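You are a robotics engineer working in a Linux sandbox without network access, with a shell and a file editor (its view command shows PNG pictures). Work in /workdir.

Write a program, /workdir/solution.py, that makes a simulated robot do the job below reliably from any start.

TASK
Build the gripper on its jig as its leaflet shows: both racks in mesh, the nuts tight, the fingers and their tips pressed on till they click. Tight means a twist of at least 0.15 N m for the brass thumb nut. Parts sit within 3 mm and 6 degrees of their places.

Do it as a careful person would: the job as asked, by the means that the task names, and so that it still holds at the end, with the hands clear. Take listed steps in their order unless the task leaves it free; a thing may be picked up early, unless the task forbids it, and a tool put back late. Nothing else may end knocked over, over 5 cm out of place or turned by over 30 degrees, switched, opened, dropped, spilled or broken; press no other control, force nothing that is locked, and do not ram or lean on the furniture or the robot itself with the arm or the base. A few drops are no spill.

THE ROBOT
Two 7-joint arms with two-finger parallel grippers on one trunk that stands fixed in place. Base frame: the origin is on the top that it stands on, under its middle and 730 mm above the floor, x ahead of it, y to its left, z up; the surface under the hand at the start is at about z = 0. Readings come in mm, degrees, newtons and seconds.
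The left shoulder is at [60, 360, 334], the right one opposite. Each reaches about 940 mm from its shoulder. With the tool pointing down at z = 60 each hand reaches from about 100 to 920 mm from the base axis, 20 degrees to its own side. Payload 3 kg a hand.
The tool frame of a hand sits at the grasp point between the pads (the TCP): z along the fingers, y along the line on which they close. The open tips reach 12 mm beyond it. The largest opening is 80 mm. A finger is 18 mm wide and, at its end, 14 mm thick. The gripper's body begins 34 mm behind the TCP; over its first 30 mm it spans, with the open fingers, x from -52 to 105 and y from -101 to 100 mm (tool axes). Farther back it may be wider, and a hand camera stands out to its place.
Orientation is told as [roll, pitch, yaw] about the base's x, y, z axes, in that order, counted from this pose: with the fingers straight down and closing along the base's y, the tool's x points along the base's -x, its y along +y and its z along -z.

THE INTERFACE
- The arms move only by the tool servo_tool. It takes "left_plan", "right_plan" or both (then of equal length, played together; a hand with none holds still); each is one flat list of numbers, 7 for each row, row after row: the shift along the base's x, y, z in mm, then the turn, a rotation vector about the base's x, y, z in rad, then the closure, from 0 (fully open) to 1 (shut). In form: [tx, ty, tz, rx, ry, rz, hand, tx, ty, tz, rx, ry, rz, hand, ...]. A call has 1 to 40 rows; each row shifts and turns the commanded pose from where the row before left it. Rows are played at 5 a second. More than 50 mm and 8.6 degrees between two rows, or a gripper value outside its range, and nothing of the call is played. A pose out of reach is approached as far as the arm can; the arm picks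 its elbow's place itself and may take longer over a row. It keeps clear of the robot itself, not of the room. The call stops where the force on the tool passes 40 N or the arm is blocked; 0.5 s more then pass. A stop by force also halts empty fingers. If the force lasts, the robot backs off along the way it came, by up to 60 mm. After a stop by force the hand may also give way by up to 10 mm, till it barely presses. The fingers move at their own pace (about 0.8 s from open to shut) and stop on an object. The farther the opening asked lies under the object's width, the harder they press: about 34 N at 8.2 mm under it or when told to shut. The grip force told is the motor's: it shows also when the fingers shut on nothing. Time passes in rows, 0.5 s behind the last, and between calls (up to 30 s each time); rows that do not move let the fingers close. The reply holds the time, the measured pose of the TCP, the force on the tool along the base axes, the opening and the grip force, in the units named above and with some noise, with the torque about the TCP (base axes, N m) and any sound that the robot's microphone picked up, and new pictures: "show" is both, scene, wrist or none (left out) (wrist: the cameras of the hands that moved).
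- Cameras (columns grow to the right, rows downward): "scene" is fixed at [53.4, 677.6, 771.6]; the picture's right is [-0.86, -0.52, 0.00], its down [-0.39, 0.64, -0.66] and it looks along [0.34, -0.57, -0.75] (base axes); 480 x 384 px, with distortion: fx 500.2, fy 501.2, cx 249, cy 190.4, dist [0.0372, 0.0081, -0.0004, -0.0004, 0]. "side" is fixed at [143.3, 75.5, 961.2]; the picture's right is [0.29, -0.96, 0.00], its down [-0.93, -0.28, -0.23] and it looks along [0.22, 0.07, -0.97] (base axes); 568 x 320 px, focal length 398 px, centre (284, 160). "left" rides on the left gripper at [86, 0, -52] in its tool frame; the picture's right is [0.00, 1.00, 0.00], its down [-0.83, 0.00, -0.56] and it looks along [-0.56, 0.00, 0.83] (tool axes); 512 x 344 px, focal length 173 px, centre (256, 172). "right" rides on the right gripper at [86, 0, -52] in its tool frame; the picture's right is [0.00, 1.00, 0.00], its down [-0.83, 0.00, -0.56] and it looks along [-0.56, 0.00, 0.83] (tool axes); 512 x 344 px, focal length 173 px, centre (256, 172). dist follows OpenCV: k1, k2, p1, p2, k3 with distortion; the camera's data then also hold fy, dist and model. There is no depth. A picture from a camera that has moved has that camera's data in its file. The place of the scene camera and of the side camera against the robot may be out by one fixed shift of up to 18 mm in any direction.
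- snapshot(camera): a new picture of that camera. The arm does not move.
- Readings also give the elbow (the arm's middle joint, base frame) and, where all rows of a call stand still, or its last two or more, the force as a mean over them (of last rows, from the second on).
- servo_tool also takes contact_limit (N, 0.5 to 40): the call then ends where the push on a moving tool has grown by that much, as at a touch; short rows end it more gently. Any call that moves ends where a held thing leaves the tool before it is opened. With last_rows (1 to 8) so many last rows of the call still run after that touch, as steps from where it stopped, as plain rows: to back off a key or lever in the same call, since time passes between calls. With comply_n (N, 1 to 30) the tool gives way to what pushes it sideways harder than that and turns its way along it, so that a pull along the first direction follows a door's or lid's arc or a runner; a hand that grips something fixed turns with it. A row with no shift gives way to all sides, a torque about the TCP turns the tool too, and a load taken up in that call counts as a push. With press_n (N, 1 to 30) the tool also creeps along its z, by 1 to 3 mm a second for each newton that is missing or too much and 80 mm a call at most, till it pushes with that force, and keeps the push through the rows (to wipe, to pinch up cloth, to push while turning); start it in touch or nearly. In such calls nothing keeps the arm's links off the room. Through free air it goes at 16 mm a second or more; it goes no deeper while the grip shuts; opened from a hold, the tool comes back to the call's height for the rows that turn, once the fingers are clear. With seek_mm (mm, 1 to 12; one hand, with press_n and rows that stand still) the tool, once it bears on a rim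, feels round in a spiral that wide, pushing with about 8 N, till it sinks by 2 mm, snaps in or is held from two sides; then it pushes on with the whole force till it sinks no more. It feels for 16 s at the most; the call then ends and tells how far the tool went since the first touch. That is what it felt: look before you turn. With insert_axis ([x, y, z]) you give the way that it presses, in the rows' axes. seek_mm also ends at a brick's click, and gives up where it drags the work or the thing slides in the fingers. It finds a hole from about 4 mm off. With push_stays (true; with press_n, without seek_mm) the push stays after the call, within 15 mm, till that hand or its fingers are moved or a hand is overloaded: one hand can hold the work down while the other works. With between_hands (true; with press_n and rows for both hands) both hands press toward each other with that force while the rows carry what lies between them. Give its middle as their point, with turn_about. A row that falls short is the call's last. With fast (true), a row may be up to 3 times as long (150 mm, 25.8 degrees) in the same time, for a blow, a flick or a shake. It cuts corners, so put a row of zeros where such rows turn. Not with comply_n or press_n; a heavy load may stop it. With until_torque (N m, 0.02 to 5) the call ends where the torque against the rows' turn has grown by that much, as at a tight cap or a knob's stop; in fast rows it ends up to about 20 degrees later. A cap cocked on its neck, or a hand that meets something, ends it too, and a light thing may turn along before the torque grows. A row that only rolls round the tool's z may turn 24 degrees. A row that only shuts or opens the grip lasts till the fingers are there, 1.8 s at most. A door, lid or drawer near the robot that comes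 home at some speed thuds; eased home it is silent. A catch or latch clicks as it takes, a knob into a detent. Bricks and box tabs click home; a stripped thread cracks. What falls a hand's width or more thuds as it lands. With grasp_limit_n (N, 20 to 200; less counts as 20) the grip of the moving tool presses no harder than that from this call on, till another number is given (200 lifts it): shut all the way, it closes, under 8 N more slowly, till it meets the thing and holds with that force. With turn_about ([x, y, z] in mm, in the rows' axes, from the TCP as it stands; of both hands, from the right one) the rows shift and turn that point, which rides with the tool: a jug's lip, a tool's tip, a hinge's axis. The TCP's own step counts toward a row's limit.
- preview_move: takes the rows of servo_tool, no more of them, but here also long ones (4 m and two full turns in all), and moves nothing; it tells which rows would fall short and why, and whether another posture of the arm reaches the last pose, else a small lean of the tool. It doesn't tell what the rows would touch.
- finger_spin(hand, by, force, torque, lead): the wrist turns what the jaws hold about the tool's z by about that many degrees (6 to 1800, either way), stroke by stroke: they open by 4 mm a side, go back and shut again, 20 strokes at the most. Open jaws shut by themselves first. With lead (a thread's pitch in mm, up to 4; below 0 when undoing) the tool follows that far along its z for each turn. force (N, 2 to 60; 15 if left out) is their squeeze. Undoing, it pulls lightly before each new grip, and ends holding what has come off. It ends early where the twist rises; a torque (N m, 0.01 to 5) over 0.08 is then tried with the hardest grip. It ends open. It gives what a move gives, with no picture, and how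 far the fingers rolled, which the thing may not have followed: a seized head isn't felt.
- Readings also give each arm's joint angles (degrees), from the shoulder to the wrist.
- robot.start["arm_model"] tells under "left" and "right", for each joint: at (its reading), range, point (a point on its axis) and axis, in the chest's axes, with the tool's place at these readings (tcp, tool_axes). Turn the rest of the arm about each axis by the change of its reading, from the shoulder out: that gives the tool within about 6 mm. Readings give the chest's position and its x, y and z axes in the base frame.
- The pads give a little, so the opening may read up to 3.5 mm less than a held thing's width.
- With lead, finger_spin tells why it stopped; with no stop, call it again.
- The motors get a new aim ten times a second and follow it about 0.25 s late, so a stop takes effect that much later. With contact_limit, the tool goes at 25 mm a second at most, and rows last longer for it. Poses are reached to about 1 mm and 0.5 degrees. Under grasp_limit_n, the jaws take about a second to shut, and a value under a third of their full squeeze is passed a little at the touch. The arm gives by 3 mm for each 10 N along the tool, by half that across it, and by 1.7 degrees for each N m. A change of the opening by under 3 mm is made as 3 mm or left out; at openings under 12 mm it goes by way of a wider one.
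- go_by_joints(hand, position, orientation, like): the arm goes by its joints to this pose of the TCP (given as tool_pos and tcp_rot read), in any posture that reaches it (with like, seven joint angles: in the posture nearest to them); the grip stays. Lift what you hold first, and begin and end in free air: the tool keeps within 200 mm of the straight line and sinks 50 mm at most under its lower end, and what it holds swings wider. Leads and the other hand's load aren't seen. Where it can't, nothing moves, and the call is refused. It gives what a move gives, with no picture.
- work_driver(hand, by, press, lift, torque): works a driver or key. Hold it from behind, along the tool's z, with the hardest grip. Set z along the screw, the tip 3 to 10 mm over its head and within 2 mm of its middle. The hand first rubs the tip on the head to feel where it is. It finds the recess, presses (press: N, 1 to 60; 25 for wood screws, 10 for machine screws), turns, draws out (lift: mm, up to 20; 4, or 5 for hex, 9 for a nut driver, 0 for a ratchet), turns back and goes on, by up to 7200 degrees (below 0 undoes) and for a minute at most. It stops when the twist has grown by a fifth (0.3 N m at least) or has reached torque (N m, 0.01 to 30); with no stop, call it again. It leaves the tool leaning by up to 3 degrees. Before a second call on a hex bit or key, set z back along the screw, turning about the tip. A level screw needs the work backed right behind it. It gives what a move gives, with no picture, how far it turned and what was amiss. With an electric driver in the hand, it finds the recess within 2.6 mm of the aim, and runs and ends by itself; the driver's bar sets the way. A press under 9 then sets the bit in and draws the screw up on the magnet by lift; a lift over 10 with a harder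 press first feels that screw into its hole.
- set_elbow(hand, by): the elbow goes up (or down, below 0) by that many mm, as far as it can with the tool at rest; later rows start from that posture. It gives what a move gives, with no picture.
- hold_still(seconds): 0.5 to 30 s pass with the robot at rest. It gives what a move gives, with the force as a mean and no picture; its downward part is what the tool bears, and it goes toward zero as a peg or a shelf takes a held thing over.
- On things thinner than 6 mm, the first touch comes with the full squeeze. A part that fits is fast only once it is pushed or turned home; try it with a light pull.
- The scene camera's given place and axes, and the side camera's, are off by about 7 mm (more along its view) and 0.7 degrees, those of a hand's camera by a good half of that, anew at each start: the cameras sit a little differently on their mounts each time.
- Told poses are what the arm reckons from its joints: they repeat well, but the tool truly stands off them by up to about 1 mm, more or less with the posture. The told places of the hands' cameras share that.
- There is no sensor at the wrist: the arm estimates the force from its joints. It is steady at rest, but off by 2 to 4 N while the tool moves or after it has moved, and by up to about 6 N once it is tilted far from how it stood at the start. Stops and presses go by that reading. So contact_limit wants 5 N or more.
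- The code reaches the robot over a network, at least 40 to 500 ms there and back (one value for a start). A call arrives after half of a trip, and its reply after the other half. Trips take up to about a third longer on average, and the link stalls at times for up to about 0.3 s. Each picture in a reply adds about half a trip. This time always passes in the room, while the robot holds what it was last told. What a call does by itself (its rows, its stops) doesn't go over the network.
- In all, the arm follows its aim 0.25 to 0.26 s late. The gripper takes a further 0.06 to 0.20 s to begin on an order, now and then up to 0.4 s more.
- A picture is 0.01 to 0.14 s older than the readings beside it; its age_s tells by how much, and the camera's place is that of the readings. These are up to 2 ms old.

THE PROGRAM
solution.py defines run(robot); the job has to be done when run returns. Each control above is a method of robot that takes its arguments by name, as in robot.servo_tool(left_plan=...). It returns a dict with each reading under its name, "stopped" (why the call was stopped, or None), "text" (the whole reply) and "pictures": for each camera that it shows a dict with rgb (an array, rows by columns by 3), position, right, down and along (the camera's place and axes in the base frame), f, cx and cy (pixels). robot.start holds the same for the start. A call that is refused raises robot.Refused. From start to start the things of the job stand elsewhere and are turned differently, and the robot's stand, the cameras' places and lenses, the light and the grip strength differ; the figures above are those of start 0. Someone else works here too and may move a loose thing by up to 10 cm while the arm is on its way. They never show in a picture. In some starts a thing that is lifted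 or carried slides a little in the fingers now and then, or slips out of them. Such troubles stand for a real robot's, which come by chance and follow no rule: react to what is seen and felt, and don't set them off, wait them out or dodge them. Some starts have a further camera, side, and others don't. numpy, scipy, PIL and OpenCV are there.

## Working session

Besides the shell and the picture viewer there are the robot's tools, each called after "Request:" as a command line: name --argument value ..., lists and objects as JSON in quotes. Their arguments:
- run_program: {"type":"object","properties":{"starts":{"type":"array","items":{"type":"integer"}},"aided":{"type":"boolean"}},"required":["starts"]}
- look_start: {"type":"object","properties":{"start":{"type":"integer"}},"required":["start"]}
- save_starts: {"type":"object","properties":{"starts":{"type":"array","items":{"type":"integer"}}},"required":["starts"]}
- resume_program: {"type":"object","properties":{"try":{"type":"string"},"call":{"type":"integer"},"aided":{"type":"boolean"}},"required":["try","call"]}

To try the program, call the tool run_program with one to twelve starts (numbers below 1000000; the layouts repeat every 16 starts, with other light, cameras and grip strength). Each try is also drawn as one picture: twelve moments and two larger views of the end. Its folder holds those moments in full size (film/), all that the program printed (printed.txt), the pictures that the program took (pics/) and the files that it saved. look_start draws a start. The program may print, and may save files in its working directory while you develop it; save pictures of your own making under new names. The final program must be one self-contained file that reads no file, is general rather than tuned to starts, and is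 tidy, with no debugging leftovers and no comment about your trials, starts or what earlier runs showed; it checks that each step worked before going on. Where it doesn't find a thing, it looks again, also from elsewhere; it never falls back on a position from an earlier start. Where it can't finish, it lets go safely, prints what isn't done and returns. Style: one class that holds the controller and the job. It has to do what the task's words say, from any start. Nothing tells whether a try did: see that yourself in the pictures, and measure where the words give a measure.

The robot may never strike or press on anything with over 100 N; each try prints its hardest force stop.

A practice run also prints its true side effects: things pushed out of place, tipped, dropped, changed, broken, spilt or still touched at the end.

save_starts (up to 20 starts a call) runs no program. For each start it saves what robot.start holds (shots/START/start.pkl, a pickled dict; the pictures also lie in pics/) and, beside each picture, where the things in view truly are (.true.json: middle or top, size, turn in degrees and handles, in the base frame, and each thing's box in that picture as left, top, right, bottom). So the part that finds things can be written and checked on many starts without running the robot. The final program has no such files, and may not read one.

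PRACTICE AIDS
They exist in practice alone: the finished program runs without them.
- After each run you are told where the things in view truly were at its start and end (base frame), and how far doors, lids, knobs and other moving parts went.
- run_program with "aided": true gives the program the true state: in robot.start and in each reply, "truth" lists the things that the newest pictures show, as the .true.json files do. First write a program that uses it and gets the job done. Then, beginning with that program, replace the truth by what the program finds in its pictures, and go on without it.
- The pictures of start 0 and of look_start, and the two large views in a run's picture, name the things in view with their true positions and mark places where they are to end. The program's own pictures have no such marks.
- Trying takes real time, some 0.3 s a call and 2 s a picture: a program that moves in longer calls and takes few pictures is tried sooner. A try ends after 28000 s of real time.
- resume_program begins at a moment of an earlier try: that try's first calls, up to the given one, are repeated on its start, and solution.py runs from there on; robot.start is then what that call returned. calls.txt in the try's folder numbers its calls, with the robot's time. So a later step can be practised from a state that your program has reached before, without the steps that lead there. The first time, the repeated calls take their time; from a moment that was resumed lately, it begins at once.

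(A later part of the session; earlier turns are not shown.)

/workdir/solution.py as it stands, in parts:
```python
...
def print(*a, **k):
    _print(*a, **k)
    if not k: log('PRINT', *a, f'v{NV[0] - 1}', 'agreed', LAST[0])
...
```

```bash
cd /workdir/dev; cat f_job.py
```

```text
    # ------------------------------------------------------------ planning

    def efforts(self, grips, places, chosen, gap, relief, floor=0):
        """What it costs to hold a part at the places by the chosen grips, as an array [hand, place, grip]."""
        tools = (places[:, None] @ grips.tools[chosen]).reshape(-1, 4, 4)
        openings = np.tile(np.round(grips.widths[chosen] + gap), len(places))
        costs = np.tile(grips.costs[chosen], len(places)) / 2 + (lean_of(tools) / 60) ** 2
        for opening in np.unique(openings):
            costs[openings == opening] += crowding(relief, tools[openings == opening], int(opening), floor)
        result = np.full((2, len(places), len(chosen)), np.inf)
        for row, (hand, side) in zip(result, SIDES.items()):
            own = np.where(side * tools[:, 1, 3] > -340, costs, np.inf)
            own[own < np.inf] += awkwardness(self.arms[hand], relief, tools[own < np.inf], 50)
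            row[:, chosen] = own.reshape(len(places), -1)
        return result

    def takes(self, part, relief, chosen=None):
        """What it costs to take the part where it lies, as an array [hand, twin, grip]."""
        kind, floor = part.kind, part.pose[2, 3] * (part.pose[2, 2] > 0.99)
        chosen = np.ones_like(kind.grips.final) if chosen is None else chosen
        change = np.array([0.7 * (hand != self.hand) for hand in SIDES])[:, None, None]
        return self.efforts(kind.grips, part.pose @ kind.twins, chosen, GAP, relief, floor) + change + part.demerits

    def finished(self, heights, count=None):
        """The map with the first `count` steps' parts drawn in at their places."""
        places = {'jig': self.built['jig'].pose}
        for name, kind, seat, offset in self.steps[:count]:
            places[name] = places[seat] @ offset
            draw(heights, kind.body, places[name], 1)
        return heights

    def free_places(self, part, rests):
        """Poses in which the part could be set down in the rests, at roomy spots of the mat that lie well apart."""
        room = CELL * cv2.distanceTransform(np.uint8(self.mat & (make_relief(self.heights(part)).bare == 0)), cv2.DIST_L2, 3)
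        spots = MAP_CORNER + CELL * (np.moveaxis(np.indices(MAP_SIZE), 0, -1) + 0.5)
        away = np.linalg.norm(spots - self.built['jig'].pose[:2, 3] + [80, 0], axis=2)
        merit = np.where(room > part.body.radius + 10, np.minimum(room, 90) - away / 8, -np.inf)
        found = []
        while len(found) < 7 and merit.max() > -np.inf:
            found.append(spots[np.unravel_index(merit.argmax(), MAP_SIZE)])
            merit[np.linalg.norm(spots - found[-1], axis=2) < 80] = -np.inf
        return np.array([shift(*spot, 0) @ turn(EZ, a) @ shift(*-apply(rest, part.body.middle)[:2], 0) @ rest
                         for spot in found for a in range(0, 360, 30) for rest in rests]).reshape(-1, 4, 4)

    def plans(self, part, goal):
        """Ways to take the part, best first: straight to its goal, or else to a spot where a better grip is possible."""
        kind, grips, relief = part.kind, part.kind.grips, make_relief(self.heights(part))
        fitting = self.efforts(grips, goal @ kind.twins, grips.final, RELEASE, relief)
        onward = fitting.min(1, keepdims=True)
        for hand, twin, grip in cheapest(self.takes(part, relief, np.isfinite(onward).any((0, 1))) + onward, 5):
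            twins = kind.twins[[i for i, in cheapest(fitting[hand, :, grip], 3)]]
            yield SimpleNamespace(hand=hand, twin=kind.twins[twin], grip=grip, twins=twins, spots=[])
        taking, (_, holds) = self.takes(part, relief), usable_grips(kind)
        for _ in range(3):
            yield from self.detours(part, taking, onward, relief)
            fit_for = (holds & np.isfinite(onward).any((0, 1))).any(1)
            onward = np.where(holds[fit_for].any(0), 0, np.inf)[None, None]

    def detours(self, part, taking, onward, relief):
        """Plans that set the part down elsewhere, judged also by the grips that could follow there."""
        kind, grips = part.kind, part.kind.grips
        rests, holds = usable_grips(kind)
        wanted, first = np.isfinite(onward).any((0, 1)), taking.min(1, keepdims=True)
        shared = holds & np.isfinite(first).any((0, 1)) & (holds & wanted).any(1, keepdims=True)
        places = self.free_places(part, rests[shared.any(1)][:3])
        if not len(places):
            return
        chosen = np.isin(np.arange(len(wanted)), cheapest(np.where(shared.any(0), first.min((0, 1)), np.inf), 24))
        total = first + self.efforts(grips, places, chosen, RELEASE, relief)
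        some = [place for place, in cheapest(total.min((0, 2)), 24)]
        total, places = total[:, some], places[some]
        for i, place in enumerate(places):
            then = (self.efforts(grips, place @ kind.twins[::kind.folds // 6 or 1], wanted, GAP, relief) + onward).min((1, 2))
            total[:, i] += np.minimum(then, then[::-1] + 0.7)[:, None]
        for hand, grip in cheapest(total.min(1, initial=np.inf), 4):
            yield SimpleNamespace(hand=hand, twin=kind.twins[taking[hand, :, grip].argmin()], grip=grip, twins=[],
                                  spots=[places[i] for i, in cheapest(total[hand, :, grip], 6)])

    def places_for_held(self):
        """Places where the hand could set down what it holds, best first, and last of all where that came from."""
        part, relief = self.held.part, make_relief(self.heights())
        grip = SimpleNamespace(tools=inverse(self.held.pose)[None], widths=np.array([self.held.width]), costs=np.zeros(1))
        places = self.free_places(part, usable_grips(part.kind)[0])
        if len(places):
            costs = self.efforts(grip, places, np.ones(1, bool), RELEASE, relief)[list(SIDES).index(self.hand), :, 0]
            yield from (places[i] for i, in cheapest(costs, 8))
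        yield self.held.source

    # ------------------------------------------------------------ taking and setting down

    def approach(self, tool, height):
        """Goes to `height` over the tool pose by way of a second viewpoint. Returns both pictures, or None."""
        wide, low = make_relief(self.with_margin(self.heights())).wide, raised(tool, height)
        for x, y in ((-50, 20), (0, 50), (0, -50), (0, 0)):
            aside = shift(*(tool[:2, :2] @ (x, y)), 35) @ low
            aside = raised(aside, max(0, 14 - clearance(wide, aside[None], self.riders())[0]))
            if aside[2, 3] < low[2, 3] + (120 if x or y else 300) and self.travel(aside, [low, tool]):
                views = [self.look()]
                self.check_loose(views[0], tool[:3, 3])
                return views + [self.look()] if self.travel(low) else None
        return None

    def check_loose(self, view, point):
        """Notes the loose parts near the point that are no longer where they were. An empty hand stops for that."""
        for part in self.loose:
            if part.pose is not None and np.linalg.norm(part.pose[:2, 3] - point[:2]) < 200:
                hiders = self.things(part) + [(TRUNK, np.eye(4))]
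                shown = len(visible_edges(part.body, part.pose, view, hiders + [(part.body, part.pose)])[0])
                pull = stiffness([2, 2, 1, 1, 1, 4])
                if shown > 0.35 * len(part.body.points) and fit_pose(part.body.alone, part.pose, [view], pull, (4, 3, 2), hiders)[1] < 0.3:
                    self.lose(part, part.pose[:3, 3])
                    if not self.held:
                        raise Trouble('a %s is not where it was' % part.kind.name)

    def refit(self, part, views):
        """Fits a loose part's pose anew. Raises Trouble if it isn't there."""
        part.pose, agreed = fit_lying(part.kind, part.pose, views, (6, 4, 3, 2, 1.5, 1.5), self.things(part))
        if agreed < 0.45:
            self.lose(part, part.pose[:3, 3])
            raise Trouble('a %s is not where it was' % part.kind.name)

    def study(self, part):
        """Looks closely at what the survey can't tell: how a pinion's teeth stand, which way a tip's socket faces."""
        if part.studied or part.kind.name not in ('pinion', 'tip'):
            return
        middle, relief = apply(part.pose, part.body.middle), make_relief(self.heights())
        hands = [hand for hand in (self.hand, *SIDES) if self.vantages(hand, relief, middle, 0, 0, 130)]
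        self.use(hands[0] if hands else self.hand)
        views = list(self.look_at(middle, [(0, 0, 130)])) or list(self.look_at(middle, [(0, 20, 170), (180, 20, 170)]))
        if not views:
            raise Trouble("the %s can't be seen from near" % part.kind.name)
        if part.kind.name == 'pinion':
            self.refit(part, views)
            part.pose = part.pose @ turn(EZ, tooth_turn(views, part.pose))
        else:
            self.find_socket(part, middle, views)
        part.studied = True

    def find_socket(self, part, middle, views):
        """Turns a lying tip's pose so that its socket is on the side that looks hollow."""
        guesses = [shift(*middle) @ turn(EZ, a) @ shift(*-middle) @ part.pose for a in (0, 90, 180, 270)]
        hiders = self.things(part)
        fits = [fit_lying(part.kind, p, views, (5, 3, 2, 1.5), hiders) for p in guesses]
        if max(agreed for _, agreed in fits) < 0.45:
            self.lose(part, middle)
            raise Trouble('a tip is not where it was')
        fits.sort(key=lambda fit: -fit[1])
        doubts = []
        for p, agreed in fits:
            bearing = np.degrees(np.arctan2(-p[1, 2], -p[0, 2]))
            shades = [face_shade(view, fit_lying(part.kind, p, [view], (3, 2, 1.5), hiders)[0], hiders)
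                      for view in self.look_at(middle, [(bearing, 48, 120)])]
            doubts.append(next((shade for shade in shades if shade), 0.75 + fits[0][1] - agreed))
            if doubts[-1] < 0.62:
                break
        part.pose = fits[int(np.argmin(doubts))][0]

    def take(self, part, plan):
        """Grips the part and lifts it. False if the arm can't get there. A like grip counts as worse from now on."""
        grips = part.kind.grips
        grip, width = grips.tools[plan.grip], grips.widths[plan.grip]
        part.demerits[plan.hand] += 0.6 * ramp(np.sum(grips.tools[:, :3, :3] * grip[:3, :3], axis=(1, 2)), 2.85, 3)
        self.use(list(SIDES)[plan.hand])
        self.closure = 1 - (width + GAP) / 80
        views = self.approach(part.pose @ plan.twin @ grip, 30)
        if not views:
            return False
        self.refit(part, views)
        tool = part.pose @ plan.twin @ grip
        if np.linalg.norm(difference(raised(tool, 30), self.tool()) * [1, 1, 1, 40, 40, 40]) > 9:
            raise Trouble('the %s lies otherwise than thought' % part.kind.name)
        self.move(raised(tool, 30))
        self.settle(raised(tool, 30))
        if self.lower(24, 4, 8) or self.lower(self.tool()[2, 3] - tool[2, 3]):
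            self.move(raised(self.aim, 1.5))
            if self.tool()[2, 3] > tool[2, 3] + 4:
                raise Trouble('the fingers met something over the %s' % part.kind.name)
        slip = difference(np.eye(4), inverse(self.tool()) @ tool) * [1, 0, 1, 0, 1, 0]
        self.set_opening(0)
        if not -4.5 < self.opening() - width < 2.5:
            self.set_opening(width + GAP)
            raise Trouble("the %s wasn't gripped well" % part.kind.name)
        self.held = SimpleNamespace(part=part, pose=nudged(np.eye(4), slip) @ inverse(grip), width=width,
                                    opening=self.opening(), source=part.pose @ plan.twin)
        part.pose = None
        self.move(raised(self.aim, 15), 5)
        return True

    def refit_held(self, views):
        """Fits the held part's pose in the hand anew."""
        riding = [SimpleNamespace(**{**vars(view), 'camera': inverse(view.tool) @ view.camera,
                                     'hiders': [(b, inverse(view.tool) @ p) for b, p in view.hiders[:-1]]}) for view in views]
        group = [(self.held.part.body, self.held.pose)]
        change, agreed = fit_pose(group, np.eye(4), riding, stiffness([0.4, 0.3, 0.3, 0.5, 0.7, 0.5]), (3, 2, 1.5, 1.5), sway=0.02)
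        self.held.pose = change @ self.held.pose
        return agreed

    def release(self):
        """Lets go of the held part where it is, and lifts the hand off it."""
        held, self.held = self.held, None
        held.part.pose = self.tool() @ held.pose
        self.set_opening(held.width + RELEASE)
        self.move(raised(self.aim, 30), 10)

    def set_down(self, spots=()):
        """Sets the held part down on the bench, at one of the spots if the arm gets there."""
        part = self.held.part
        for place in chain(spots, self.places_for_held()):
            tool = place @ inverse(self.held.pose)
            if self.travel(raised(tool, 12), [tool]):
                if self.lower(16, 1.2, 5):
                    self.move(raised(self.aim, 0.5))
                self.release()
                part.pose = shift(*(part.pose - place)[:2, 3], 0) @ place
                return
        raise Trouble('no place to set the %s down' % part.kind.name)

    def move_aside(self, part):
        """Takes a part to a spot where it is out of the way, and within reach to the end. Tells whether it did."""
        self.study(part)
        taking = self.takes(part, make_relief(self.heights(part)))
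        for plan in self.detours(part, taking, np.zeros_like(part.demerits), make_relief(self.finished(self.heights(part)))):
            if self.take(part, plan):
                self.set_down(plan.spots)
                return True
        return False

    def hemmed_in(self):
        """The loose parts that no hand could take once the assembly has grown to where they are wanted."""
        for part in self.loose:
            count = max(i for i, step in enumerate(self.steps) if step[1] is part.kind)
            if part.pose is not None and np.linalg.norm(part.pose[:2, 3] - self.built['jig'].pose[:2, 3]) < 200:
                if self.takes(part, make_relief(self.finished(self.heights(part), count))).min() == np.inf:
                    yield part

    # ------------------------------------------------------------ fitting

    def refit_assembly(self, views, seat=None):
        """Fits all that is built as one, and then the seat of the next part by itself."""
        pull = stiffness([1.5, 1.5, 1.5, 0.3, 0.3, 0.5])
        self.move_assembly(fit_pose(self.assembly(), self.jig_as_seen[self.hand], views, pull, (3, 2, 1.5, 1.5))[0])
        if seat and seat is not self.built['jig']:
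            tilt = 1.5 if seat.kind.press else 0.1
            pull = stiffness([0.5, 0.5, 0.1, tilt, tilt, 1e-2 if seat.kind.folds > 2 else 0.5])
            seat.pose, _ = fit_pose(seat.body.alone, seat.pose, views, pull, (3, 2, 1.5, 1.5), self.things(seat), 0.15)

    def tool_over(self, place, height):
        return place @ shift(0, 0, height) @ inverse(self.held.pose)

    def height_over(self, place):
        return (inverse(place) @ self.tool() @ self.held.pose)[2, 3]

    def sink(self, place, height, step):
        """Lowers the held part along its seat's axis to that height. Tells whether it touched before."""
        goal = shift(*place[:3, 2] * min(height - self.height_over(place), -0.1)) @ self.aim
        return bool(self.play(line(self.aim, goal, step), contact_limit=6))

    def push(self, place, force, **options):
        self.play([], 10, press_n=force, insert_axis=(-place[:3, 2]).tolist(), **options)
        return 'heard' in self.reading['text']

    def line_up(self, seat, offset, views):
        """Brings the held part just over its place, going by the pictures. Returns that place."""
        entry = self.held.part.kind.entry
        self.refit_assembly(views, seat)
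        self.move(self.tool_over(seat.pose @ offset, entry + 5), 10)
        views = [views[0], self.look()]
        self.refit_held(views)
        self.refit_assembly(views, seat)
        self.settle(self.tool_over(seat.pose @ offset, entry + 5))
        return seat.pose @ offset

    def insert(self, place):
        """Lets the held part down into its place, feeling for the way in where it catches. Tells whether it is home."""
        kind = self.held.part.kind
        if kind.name == 'nut':
            return self.screw_on(place)
        deep = kind.entry - 5 if kind.press else 1.8
        if not self.sink(place, kind.entry - 3, 1.2) and not self.sink(place, 3, 2.5):
            self.sink(place, -3, 1.2)
        for force, width in ((10, 3), (14, 4)):
            if self.height_over(place) > deep:
                self.push(place, force, seek_mm=width)
        if self.height_over(place) > deep or not kind.press:
            return self.height_over(place) <= deep
        return self.push(place, kind.press) or self.push(place, 30) or self.height_over(place) < 1.8

    def screw_on(self, place):
        """Runs the nut down its stud till it is tight."""
        self.sink(place, 3, 1.2)
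        for _ in range(6):
            self.reading = self.robot.finger_spin(hand=self.hand, by=1800, force=15, torque=0.25, lead=1)
            self.aim = self.tool()
            if self.reading['stopped']:
                break
        return True

    def fit(self, name, seat, offset, twins):
        """Fits the held part on its seat and lets go. False if the arm can't get there or the part won't go home."""
        part = self.held.part
        for twin in [*twins, *twins][:3]:
            views = self.approach(self.tool_over(seat.pose @ offset @ twin, 0), part.kind.entry + 20)
            if views and self.insert(self.line_up(seat, offset @ twin, views)):
                self.release()
                self.confirm(part, seat, offset @ twin)
                self.built[name] = self.loose.pop([other is part for other in self.loose].index(True))
                return True
        return False

    def confirm(self, part, seat, offset):
        """Looks whether a part that was just let go sits in its place, also from elsewhere. Raises Trouble if not."""
        tilt = 2.5 if part.kind.press else 0.5
        pull, views = stiffness([1, 1, 0.7, tilt, tilt, 1e-2 if part.kind.folds > 2 else 2]), []
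        around = self.look_at(apply(part.pose, part.body.middle), [(bearing, 40, 150) for bearing in (180, 270, 90)])
        for view in chain([self.look()], around):
            views.append(view)
            self.refit_assembly(views)
            goal = seat.pose @ offset
            part.pose, agreed = fit_pose(part.body.alone, goal, views, pull, (4, 3, 2, 1.5, 1.5), self.things(part))
            error = difference(goal, part.pose)
            if agreed > 0.45 and np.linalg.norm(error[:3]) < 3 and np.linalg.norm(error[3:]) < np.radians(6):
                return
        if agreed < 0.45:
            self.lose(part, goal[:3, 3])
        raise Trouble("the %s doesn't sit in its place" % part.kind.name)

    # ------------------------------------------------------------ the job

    def persist(self, work, tries):
        """Does the work till it tells that it is done. After a trouble the hand backs out and is emptied."""
        for _ in range(tries):
            try:
                if self.held:
                    self.set_down()
                if self.lost_at is not None:
                    self.find_again()
                if work():
                    return True
            except (Trouble, self.robot.Refused) as trouble:
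                print('Trying again: %s.' % trouble)
                self.back_out()
        return False

    def back_out(self):
        self.aim = self.tool()
        with suppress(Trouble):
            self.play(line(self.aim, raised(self.aim, 30), 10), 2)

    def make_room(self):
        """Moves aside a part that the assembly would hem in. Done when there is none that can be moved."""
        return not any(self.move_aside(part) for part in self.hemmed_in())

    def work_on(self, name, kind, seat, offset):
        """Brings a part of the kind a move nearer to its place. Done when it sits there."""
        if all(part.pose is None for part in self.loose if part.kind is kind):
            self.find_again()
        placed = [part for part in self.loose if part.pose is not None]
        parts = sorted((part for part in placed if part.kind is kind), key=lambda part: part.demerits.max() > 2.5)
        for part in parts:
            self.study(part)
            for plan in self.plans(part, self.built[seat].pose @ offset):
                if self.take(part, plan):
                    if self.fit(name, self.built[seat], offset, plan.twins):
                        return True
                    self.set_down(plan.spots)
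                    return False
        for part, other in product(parts, placed):
            if 0 < np.linalg.norm(other.pose[:2, 3] - part.pose[:2, 3]) < 130 and self.move_aside(other):
                return False
        raise Trouble('no way to take a %s' % kind.name if parts else 'no %s was found' % kind.name)

    def build(self):
        try:
            self.survey()
            self.persist(self.make_room, 6)
            for step in self.steps:
                if not self.persist(lambda: self.work_on(*step), 12):
                    break
        except (Trouble, self.robot.Refused) as trouble:
            print('Giving up: %s.' % trouble)
        self.persist(lambda: self.park() or True, 2)
        missing = [name for name, *_ in self.steps if name not in self.built]
        print('Not done: %s.' % ', '.join(missing) if missing else 'The gripper is built.')


def run(robot):
    GripperBuilder(robot).build()
```

```bash
cd /workdir/dev; cat x_debug.py mkres.py sv2.py s1.py t6.py
```

```text
# ================= DEBUG (development only)
import pickle, time, traceback
np.set_printoptions(precision=1, suppress=True, linewidth=200)
LOG = open('log.txt', 'w')
CENTRE = {'motor': ('gear motor', (0, 0, 31.5)), 'housing': ('motor housing', (0, 0, 17.5)), 'guide': ('rack guide', (0, 0, 7)), 'pinion': ('brass pinion', (0, 0, 12)), 'cover': ('slotted cover', (0, 0, 3)), 'rack': ('toothed rack', (0, 0, 16)), 'nut': ('brass thumb nut', (0, 0, 8)), 'finger': ('gripper finger', (0, -8.8, 31)), 'tip': ('rubber fingertip', (0, 0, 11))}
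def log(*a): print(*a, file=LOG, flush=True)
def d6(d): return np.r_[d[:3], np.degrees(d[3:])]
import re
def terse(text):
    lines = [l for l in text.split('\n') if l and not l.startswith(('left_', 'right_', 'chest', 'clock', 'Pictures', 'pictures', 'left joints', 'right joints', 'stops so far', '  left', '  right', 'truth'))]
    t = re.sub(r"(left|right) joints allow a turn[^\]]*\]|stops so far: \d+, the hardest at \d+ N|; the commanded[^\n]*", '', ' '.join(lines))
    return t.replace('the force on the tool changed by as much as was asked', 'touch').replace(' (left hand)', '').replace(' (right hand)', '').strip()
class Spy:
    def __init__(s, robot): s.r, s.start, s.Refused, s.n, s.truth, s.B = robot, robot.start, robot.Refused, 0, None, None
    def __getattr__(s, name):
        def call(**k):
            s.n += 1
            r = getattr(s.r, name)(**k)
            if r.get('truth'): s.truth = r['truth']
            opts = {a: b for a, b in k.items() if 'plan' not in a and a not in ('insert_axis', 'hand', 'contact_limit')}
            extra = terse(r['text'])
            if name == 'preview_move':
                if 'fall short' in r['text']: log(f'   #{s.n} preview', r['text'][:110].replace('\n', ' '))
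            elif name != 'snapshot' and (opts or extra) and not (extra.endswith('touch') and not opts):
                h = s.B.hand
                log(f'   #{s.n}', *opts.values(), 'z', r[h + '_tool_pos'][2], 'F', r[h + '_ft_force'], 'w', r[h + '_gripper_width'], '|', extra[:300])
            return r
        return call
G = GripperBuilder
def wrap(name, after):
    f = getattr(G, name)
    def g(self, *a, **k):
        before = {'held': self.held.pose.copy() if self.held else None, 'jig': self.built['jig'].pose.copy() if self.built else None, 'p': [getattr(x, 'pose', None) for x in a if isinstance(x, SimpleNamespace)]}
        r = f(self, *a, **k); after(self, r, before, *a, **k); return r
    setattr(G, name, g)
def vs_truth(B, kind, p):
    T = [t for t in B.robot.truth or [] if t['name'] == CENTRE[kind.name][0]]
    if not T or p is None: return ''
    c = apply(p, CENTRE[kind.name][1]); t = min(T, key=lambda t: np.linalg.norm(c - t['centre']))
    return f"est-true {c - t['centre']} yaw {np.degrees(np.arctan2(p[1, 0], p[0, 0])):.1f}/{t['yaw']} tilt {np.degrees(np.arccos(p[2, 2].clip(-1, 1))):.1f}/{t['tilt']}"
NV = [0]
def dump(B, v, *_):
    v.n = NV[0]; NV[0] += 1
    pickle.dump({'rgb': v.rgb, 'told': v.told, 'camera': v.camera, 'tool': v.tool, 'f': v.f, 'centre': v.centre, 'opening': B.opening(), 'truth': B.robot.truth, 'hand': B.hand,
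                 'things': [(getattr(getattr(t, 'kind', None), 'name', 'jig'), t.pose, t in B.built.values() if False else any(t is u for u in B.built.values())) for t in [*B.built.values(), *B.loose] if t.pose is not None],
                 'held': (B.held.part.kind.name, B.held.pose) if B.held else None}, open(f'view_{v.n:03d}.pkl', 'wb'))
wrap('look', dump)
_fit_pose = fit_pose
LAST = [0]
def fit_pose(*a, **k):
    r = _fit_pose(*a, **k); LAST[0] = round(float(r[1]), 2); return r
wrap('calibrate', lambda B, r, b: log('calibrate', B.hand, d6(difference(np.eye(4), B.mounts[B.hand])), 'jig', d6(difference(turn(EZ, 90), B.built['jig'].pose))))
wrap('survey', lambda B, r, b: log('survey missing', [p.kind.name for p in B.loose if p.pose is None], f'#{B.robot.n}'))
wrap('refit', lambda B, r, b, part, views: log('  refit', part.kind.name, f'v{views[-1].n}', d6(difference(b['p'][0], part.pose)), LAST[0], vs_truth(B, part.kind, part.pose)))
wrap('study', lambda B, r, b, part: b['p'][0] is not part.pose and log('  study', part.kind.name, f'v{NV[0] - 1}', vs_truth(B, part.kind, part.pose)))
wrap('take', lambda B, r, b, part, plan: log('  take', r, plan.hand, 'lean', lean_of(B.tool()).round(), 'w', B.opening(), 'spot', [p[:2, 3].round() for p in plan.spots[:1]], f'#{B.robot.n}'))
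wrap('refit_held', lambda B, r, b, views: log('  held', f'v{views[-1].n}', d6(difference(b['held'], B.held.pose)), LAST[0], vs_truth(B, B.held.part.kind, views[-1].tool @ B.held.pose)))
wrap('refit_assembly', lambda B, r, b, views, seat=None: seat and log('  assembly', d6(difference(B.jig_as_seen[B.hand], B.built['jig'].pose)), *(['seat', d6(difference(B.built['jig'].pose @ inverse(b['jig']) @ b['p'][0], seat.pose))] if seat is not B.built['jig'] else []), LAST[0]))
wrap('sink', lambda B, r, b, place, *a: log('    sink', a, r, 'at', d6(difference(np.eye(4), inverse(place) @ B.tool() @ B.held.pose))))
wrap('push', lambda B, r, b, place, *a, **k: log('    push', a, 'at', d6(difference(np.eye(4), inverse(place) @ B.tool() @ B.held.pose))))
wrap('confirm', lambda B, r, b, part, seat, offset: log('  confirm', f'v{NV[0] - 1}', d6(difference(seat.pose @ offset, part.pose)), LAST[0], vs_truth(B, part.kind, part.pose)))
wrap('work_on', lambda B, r, b, name, *a: r and log('DONE', name, f"#{B.robot.n} t={B.reading['clock']} cpu={time.process_time():.0f}"))
wrap('find_again', lambda B, r, b: log('find_again missing', [p.kind.name for p in B.loose if p.pose is None], f'v{NV[0] - 1} #{B.robot.n}'))
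wrap('set_down', lambda B, r, b, *a: log('  set_down', B.tool()[:3, 3].round(), f'#{B.robot.n}'))
_print = print
def print(*a, **k):
    _print(*a, **k)
    if not k: log('PRINT', *a, f'v{NV[0] - 1}', 'agreed', LAST[0])
_shade = face_shade
def face_shade(*a):
    r = _shade(*a); log('    shade', r); return r
def run(robot):
    spy = Spy(robot); spy.B = B = G(spy)
    try: B.build()
    except Exception: log(traceback.format_exc()); print(traceback.format_exc()[-500:])
# mkres.py RUN VIEW experiment.py : solution.py that restores the builder as it was at that view (its next step done if +) and runs experiment(B)
import subprocess,zlib,base64
from t6 import *
from sv2 import load
run,n,exp=sys.argv[1],int(sys.argv[2].rstrip('+')),sys.argv[3]
d=glob.glob(f'/workdir/runs/{run}*')[0]; cache=d+'/ground.pkl'
P=[pickle.load(open(f'{d}/view_{i:03d}.pkl','rb')) for i in range(n+1)]
mounts={p['hand']:inverse(p['told'])@p['camera'] for p in P}
st=pickle.load(open(f"/workdir/shots/{int(d.split('start')[1])%16}/start.pkl",'rb'))
if not os.path.exists(cache):
    B=GripperBuilder(SimpleNamespace(start=st,Refused=Trouble)); vs=[load(run,i) for i in range(8)]
    for v in vs: v.camera=v.told@mounts['left']
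    B.find_jig(vs); V=B.bench_volume(vs); B.find_parts(V,vs); B.map_bench(V,vs); pickle.dump((B.ground,B.mat),open(cache,'wb'))
ground,mat=pickle.load(open(cache,'rb'))
mounts={h:m for h,m in mounts.items() if not np.allclose(m,np.eye(4))}
start={k:st[k] for k in st if k not in('pictures','truth')}; start['pictures']={'left':{k:v for k,v in st['pictures']['left'].items() if k!='rgb'}}
state=dict(start=start,ground=ground,mat=mat,mounts=mounts,things=P[n]['things'],held=P[n]['held'],hand=P[n]['hand'],opening=P[n]['opening'],done=sys.argv[2].endswith('+'))
blob=base64.b64encode(zlib.compress(pickle.dumps(state))).decode()
subprocess.run(['./build.sh','e_motion.py','f_job.py','x_debug.py'])
open('../solution.py','a').write(f"\nBLOB='{blob}'\n"+open('x_resume.py').read()+open(exp).read())
# sv2.py RUN n[:half] ...   crops of dumped views round the TCP with the program's overlay
from lab import *
KB={'jig':JIG,'motor':MOTOR,'housing':HOUSING,'guide':GUIDE,'pinion':PINION,'rack':RACK,'cover':COVER,'nut':NUT,'finger':FINGER,'tip':TIP}
def load(run,n):
    p=pickle.load(open(glob.glob(f'/workdir/runs/{run}*/view_{n:03d}.pkl')[0],'rb'))
    v=SimpleNamespace(told=p['told'],camera=p['camera'],tool=p['tool'],f=p['f'],rgb=p['rgb'],centre=p['centre'],image=cv2.GaussianBlur(np.sqrt(p['rgb'].astype(np.float32)+4),(0,0),.5),
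      hiders=[(JAW,p['tool']@turn(EZ,a)@shift(0,p['opening']/2,0)) for a in (0,180)]+[(PALM,p['tool'])],truth=p['truth'],n=n,held=p['held'],things=p['things'],opening=p['opening'])
    return v
if __name__=='__main__':
  ims=[]; plain=os.environ.get('PLAIN')
  for a in sys.argv[2:]:
    n,*h=a.split(':'); v=load(sys.argv[1],int(n)); half=float(h[0]) if h else 60; dz=float(h[1]) if len(h)>1 else 25
    items=[] if plain else ([(KB[v.held[0]],v.tool@v.held[1])] if v.held else [])+[(KB[k],p) for k,p,b in v.things if k in os.environ.get("K","").split(",")]
    if half==0: im=cv2.resize(np.ascontiguousarray(v.rgb[...,::-1]),(500,336)); im=cv2.copyMakeBorder(im,82,82,0,0,0)
    else: im=overlay(v,items,apply(v.tool,(0,0,dz)),half,500)
    cv2.putText(im,str(n),(5,20),0,.7,(255,255,255),2); ims.append(im)
  cv2.imwrite('../v/a.png',grid(ims,3))
from sv2 import *
CENTRE = {'motor': ('gear motor', (0, 0, 31.5)), 'housing': ('motor housing', (0, 0, 17.5)), 'guide': ('rack guide', (0, 0, 7)), 'pinion': ('brass pinion', (0, 0, 12)), 'cover': ('slotted cover', (0, 0, 3)), 'rack': ('toothed rack', (0, 0, 16)), 'nut': ('brass thumb nut', (0, 0, 8)), 'finger': ('gripper finger', (0, -8.8, 31)), 'tip': ('rubber fingertip', (0, 0, 11))}
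np.set_printoptions(precision=1)
for run in sys.argv[1:]:
    for n in range(len(glob.glob(f'/workdir/runs/{run}*/view_*.pkl'))):
        v=load(run,n)
        if not v.held: continue
        k,h=v.held; T=[t for t in v.truth if t['name']==CENTRE[k][0]]
        if not T: continue
        p=v.tool@h; c=apply(p,CENTRE[k][1]); t=min(T,key=lambda t:np.linalg.norm(c-t['centre'])); e=(t['centre']-c)@v.tool[:3,:3]
        if np.linalg.norm(e)>2.3 or t['tilt']>2: print(run,n,k,'true-est in tool',e,'tilt',t['tilt'],'w',v.opening,'z',v.tool[2,3].round())
from lab import *
import json
exec(open('/workdir/dev/e_motion.py').read()+open('/workdir/dev/f_job.py').read())
def fake(k):
    run=SURV[k]; n=int(run.split('start')[1])%16
    st=pickle.load(open(f'/workdir/shots/{n}/start.pkl','rb')); B=GripperBuilder(SimpleNamespace(start=st,Refused=Trouble))
    vs=LV(run+'/survey',pickle.load(open('mounts.pkl','rb'))[run]); B.find_jig(vs); V=B.bench_volume(vs); B.find_parts(V,vs); B.map_bench(V,vs); return B,vs
def simulate(B):
    def take(part,plan):
        g=part.kind.grips.tools[plan.grip]; B.hand=list(SIDES)[plan.hand]; B.cur=part,g
        print(f' {part.kind.name[:4]} {B.hand[0]}{lean_of(part.pose@plan.twin@g):.0f}',end=''); return True
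    def set_down(spots):
        part,g=B.cur; part.pose=spots[0]; print(f'>{lean_of(spots[0]@g):.0f}@{spots[0][0,3]:.0f},{spots[0][1,3]:.0f}({len(spots)})',end='')
    def fit(name,seat,offset,twins):
        if not len(twins): return False
        part,g=B.cur; part.pose=seat.pose@offset; B.built[name]=B.loose.pop([x is part for x in B.loose].index(True)); print(f'>{lean_of(g):.0f};',end=''); return True
    B.take,B.set_down,B.fit=take,set_down,fit; B.study=lambda p:0; B.back_out=B.find_again=lambda:0
    B.persist(B.make_room,6); print(' |',end='')
    for step in B.steps:
        if not B.persist(lambda:B.work_on(*step),4): print('FAIL',step[0],[p.pose[:2,3].round() for p in B.loose if p.kind is step[1] and p.pose is not None]); break
if __name__=='__main__':
  ims=[]
  for k in map(int,sys.argv[1:]):
    t=time.time(); B,vs=fake(k); print(SURV[k],'missing',[p.kind.name for p in B.loose if p.pose is None],round(time.time()-t,1))
    ims.append(np.ascontiguousarray(cv2.applyColorMap(np.uint8(np.minimum(B.heights()*2.5+30*~B.mat,255)),cv2.COLORMAP_TURBO)[480:50:-1,780:200:-1]))
    simulate(B); print(f' ({time.time()-t:.0f}s)',flush=True)
  cv2.imwrite('../v/a.png',grid(ims,2))
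```

```bash
cd /workdir; ls runs/003_start0 runs/003_start0/pics | head -60; ls; cat dev/lab.py dev/x_resume.py dev/y1.py; cat runs/015_start32/printed.txt | tail -20
```

```text
runs/003_start0:
all.pkl
all.png
calls.txt
film
film.png
p0_124.pkl
p0_124.png
p0_22.pkl
p0_22.png
p0_226.pkl
p0_226.png
p0_328.pkl
p0_328.png
p1_124.pkl
p1_124.png
p1_22.pkl
p1_22.png
p1_226.pkl
p1_226.png
p1_328.pkl
p1_328.png
p2_124.pkl
p2_124.png
p2_22.pkl
p2_22.png
p2_226.pkl
p2_226.png
p2_328.pkl
p2_328.png
pics
printed.txt
solution.py

runs/003_start0/pics:
000_left.json
000_left.png
000_right.json
000_right.png
000_scene.json
000_scene.png
000_side.json
000_side.png
005_left.json
005_left.png
007_left.json
007_left.png
009_left.json
009_left.png
012_left.json
012_left.png
014_left.json
014_left.png
016_left.json
016_left.png
018_left.json
018_left.png
021_left.json
021_left.png
023_left.json
dev
pics
runs
shots
solution.py
start0
v
import sys,glob,pickle,time,os; sys.path.insert(0,'/workdir/dev')
from mont import grid
for _f in ('a_geom.py','b_parts.py','c_vision.py','c_search.py','d_arm.py','d_kinds.py'): exec(open('/workdir/dev/'+_f).read())
np.set_printoptions(precision=2,suppress=True,linewidth=200)
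def LV(pat,mount=np.eye(4)):
    out=[]
    for f in sorted(glob.glob(f'/workdir/runs/{pat}*.pkl')):
        p=pickle.load(open(f,'rb')); v=make_view(p,mount,p['tool'],p['opening']); v.name=f; v.truth=p.get('truth'); out.append(v)
    return out
BOD={'gear motor':(MOTOR,(0,0,31.5)),'motor housing':(HOUSING,(0,0,17.5)),'rack guide':(GUIDE,(0,0,7)),'brass pinion':(PINION,(0,0,12)),'slotted cover':(COVER,(0,0,3)),'toothed rack':(RACK,(0,0,16)),'brass thumb nut':(NUT,(0,0,8)),'gripper finger':(FINGER,(0,-8.8,31)),'rubber fingertip':(TIP,(0,0,11))}
def tpose(t):
    b,c=BOD[t['name']]; R=turn(EZ,t['yaw'])
    if t['name']=='brass pinion': R=R@turn(EZ,18)
    return pose(t['centre'])@R@turn(EY,t['tilt'])@shift(*-np.array(c))
def truths(vs):
    T={}
    for v in vs:
        for t in v.truth or []:
            if t['name'] in BOD: T[(t['name'],round(t['centre'][0]/9),round(t['centre'][1]/9))]=t
    return list(T.values())
def overlay(v,items,c,half,out=400,gam=.6):
    u=project(v,np.array(c,float)); z=apply(inverse(v.camera),c)[2]; s=out/2/(half*v.f/z)
    im=cv2.warpAffine(np.ascontiguousarray(v.rgb[...,::-1]),np.array([[s,0,out/2-s*u[0]],[0,s,out/2-s*u[1]]]),(out,out),flags=cv2.INTER_CUBIC); im=(255*(im/255.)**gam).astype(np.uint8)
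    for i,(b,p) in enumerate(items):
        for q in (visible_edges(b,p,v,items)[1]-u)*s+out/2: cv2.circle(im,(int(q[0]*16),int(q[1]*16)),12,[(255,0,255),(0,255,255),(255,255,0)][i%3],-1,cv2.LINE_AA,4)
    return im
SURV=sorted(os.path.basename(d) for d in glob.glob('/workdir/runs/01[123]_*'))
import zlib, base64
def run(robot):
    S = pickle.loads(zlib.decompress(base64.b64decode(BLOB)))
    B = G(SimpleNamespace(start=S['start'])); spy = Spy(robot); spy.B = B; B.robot = spy
    B.reading = robot.hold_still(seconds=0.5); B.hand = S['hand']; B.aim = B.tool(); B.closure = 1 - B.opening() / 80
    B.ground, B.mat, B.mounts = S['ground'], S['mat'], S['mounts']
    names = iter(step[0] for step in B.steps)
    for k, p, built in S['things']:
        if k == 'jig': B.built['jig'] = SimpleNamespace(body=JIG, pose=p); B.jig_as_seen = {h: p for h in SIDES}; continue
        part = next(x for x in B.loose if x.kind.name == k and x.pose is None); part.pose = p
        if built: B.built[next(names)] = B.loose.pop([x is part for x in B.loose].index(True))
    if S['done']:
        part = max(B.loose, key=lambda x: x.pose[2, 3] if x.pose is not None else -1); B.built[next(names)] = B.loose.pop([x is part for x in B.loose].index(True))
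    if S['held']:
        part = next(x for x in B.loose if x.kind.name == S['held'][0] and x.pose is None); B.closure = 1.0
        B.held = SimpleNamespace(part=part, pose=S['held'][1], width=S['opening'] + 0.7, opening=S['opening'], source=None)
    try: experiment(B)
    except Exception: log(traceback.format_exc()); print(traceback.format_exc()[-500:])
def mom(B): return B.reading[B.hand + '_moment'][2]
def nut(B):
    B.robot.snapshot(camera=B.hand); t = min((t for t in B.robot.truth if 'nut' in t['name']), key=lambda t: np.linalg.norm(t['centre'] - B.tool()[:3, 3])); return t['yaw']
def stroke(B, start, step, total=240, **k):
    B.set_opening(0); y = [nut(B)]
    path = [start @ turn(EZ, step * (i + 1)) for i in range(int(total / abs(step)))]
    r = B.play(path, **k); y.append(nut(B)); F = B.reading[B.hand + '_ft_force']
    B.set_opening(30); y.append(nut(B)); B.play(path[::-1][::int(23.9 / step)] + [start], 1); y.append(nut(B))
    log('stroke', step, k, r, y, F)
def experiment(B):
    place = B.built['jig'].pose @ shift(0, 33, 81)
    if np.linalg.norm(place[:2, 3] - B.tool()[:2, 3]) > 20: place = B.built['jig'].pose @ shift(0, -33, 81)
    base = B.aim; log(B.reading['text'])
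    B.sink(place, 3, 1.2)
    z0 = B.tool()[2, 3] - B.height_over(place); B.held = None
    for i in range(15):
        s = shift(0, 0, z0 + max(1.5, 6 - i * .5) - base[2, 3]) @ base
        B.play([s @ turn(EZ, 20 * (7 - j)) for j in range(8)] if i else [s]); B.set_opening(0); B.play([s @ turn(EZ, 20 * (j + 1)) for j in range(7)]); B.set_opening(30)
    s = s @ turn(EZ, -80)
    B.move(s, 40); log(B.reading['text'])
    B.set_opening(0)
    for i in range(16):
        a = B.aim; r = B.play([a @ turn(EZ, 5 * (j + 1)) for j in range(3)]); log('fine', nut(B), mom(B))
    B.set_opening(30); B.move(s, 40)
    for step in (6, 6, 23.9, 23.9, 12, 12, 3, 3): stroke(B, s, step)
Trying again: the finger lies otherwise than thought.
Trying again: the tip lies otherwise than thought.
Trying again: the tip doesn't sit in its place.
Trying again: the tip doesn't sit in its place.
Trying again: the tip doesn't sit in its place.
Trying again: the arm was stopped on its way.
Trying again: no tip was found.
Trying again: no tip was found.
Trying again: no tip was found.
Trying again: no tip was found.
Trying again: no tip was found.
Trying again: no tip was found.
Trying again: no tip was found.
Not done: first tip, second tip.
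```

View /workdir/start0/pics/000_scene.png

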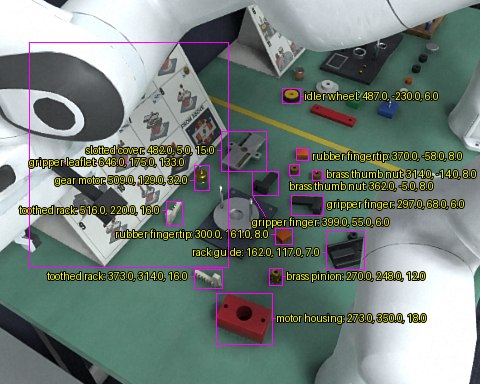

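View /workdir/runs/003_start0/all.png

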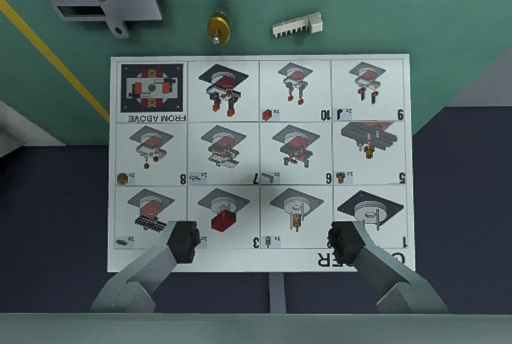

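```bash
cd /workdir; ls v | head -40; ls runs/015_start32 | grep -v view_; python3 -c "
import cv2
for f in ['all','p0_124','p1_124']:
    print(cv2.imread('runs/003_start0/'+f+'.png').shape)"; cat runs/003_start0/solution.py | head -60
```

```text
a.png
b.png
c.png
d.png
scene0.png
scene1.png
calls.txt
film
film.png
log.txt
pics
printed.txt
solution.py
(344, 512, 3)
(344, 512, 3)
(344, 512, 3)
import numpy as np, cv2, pickle, os, time
from scipy.spatial.transform import Rotation as Rot
R0=np.diag([-1.,1,-1])
def rpy(r,p,y): return Rot.from_euler('xyz',[r,p,y],degrees=True).as_matrix()@R0
class B:
    def __init__(s,robot):
        s.r=robot; s.last=robot.start; s.g={'left':0.,'right':0.}; s.n=0
    def pose(s,h):
        return np.array(s.last[h+'_tool_pos'],float), rpy(*s.last[h+'_tcp_rot'])
    def rows(s,h,p,R,step=45,astep=8,g=None):
        p0,Rc=s.pose(h)
        if R is None: R=Rc
        d=np.array(p,float)-p0; w=Rot.from_matrix(R@Rc.T).as_rotvec()
        n=int(max(1,np.ceil(np.linalg.norm(d)/step),np.ceil(np.degrees(np.linalg.norm(w))/astep)))
        return [list(d/n)+list(w/n)+[s.g[h] if g is None else g] for _ in range(n)]
    def play(s,h,rows,**k):
        for i in range(0,len(rows),40):
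            s.last=s.r.servo_tool(**{h+'_plan':[float(x) for r in rows[i:i+40] for x in r]},**k)
            s.g[h]=rows[min(len(rows),i+40)-1][6]
            if s.last['stopped']: print('STOP',s.last['stopped']); break
        return s.last
    def move(s,h,p,R=None,step=45,astep=8,g=None,**k):
        s.play(h,s.rows(h,p,R,step,astep,g),**k)
        print('move',h,np.round(p,1),'->',s.last[h+'_tool_pos'],s.last[h+'_tcp_rot'],s.last[h+'_ft_force'],s.last['clock'])
        return s.last
    def snap(s,cam,name):
        r=s.r.snapshot(camera=cam); p=r['pictures'][cam]
        pickle.dump(p,open(f'{name}.pkl','wb')); cv2.imwrite(f'{name}.png',p['rgb'][...,::-1]); return p
    def camto(s,h,c,R,**k):
        return s.move(h,np.array(c)-R@np.array([86,0,-52.]),R,**k)
def run(robot):
    print(os.getcwd(), os.path.exists('/workdir/dev/base.py'))
    b=B(robot)
    print([m for m in dir(robot) if not m.startswith('_')])
    b.move('right',[450,-300,350],rpy(0,0,0))
    print(b.last['text'])
    R=rpy(0,-24,0)
    b.move('left',[440,400,330],R)
    b.camto('left',[430,175,270],R)
    b.snap('left','all')
    n=np.array([-0.85,0,0.52]); u=np.array([0.52,0,0.85])
    for i,t in enumerate([240,150,65]):
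        for j,y in enumerate([328,226,124,22][::1 if i%2==0 else -1]):
            c=np.array([550,y,0])+u*(t+25)+n*150
            b.camto('left',c,R)
            b.snap('left',f'p{i}_{y}')
```

```bash
cd /workdir; cat > dev/lf.py <<'EOF'
import pickle,cv2,numpy as np
ims=[]
for n in ['p1_226','p1_124','p2_22','p2_124']:
    im=cv2.imread(f'/workdir/runs/003_start0/{n}.png')[::-1,::-1]
    ims.append(cv2.resize(im[100:344,110:400],None,fx=2.6,fy=2.6,interpolation=cv2.INTER_CUBIC))
cv2.imwrite('/workdir/v/a.png',np.vstack([np.hstack(ims[:2]),np.hstack(ims[2:])]))
EOF
python3 dev/lf.py
```

```text
(no output)
```

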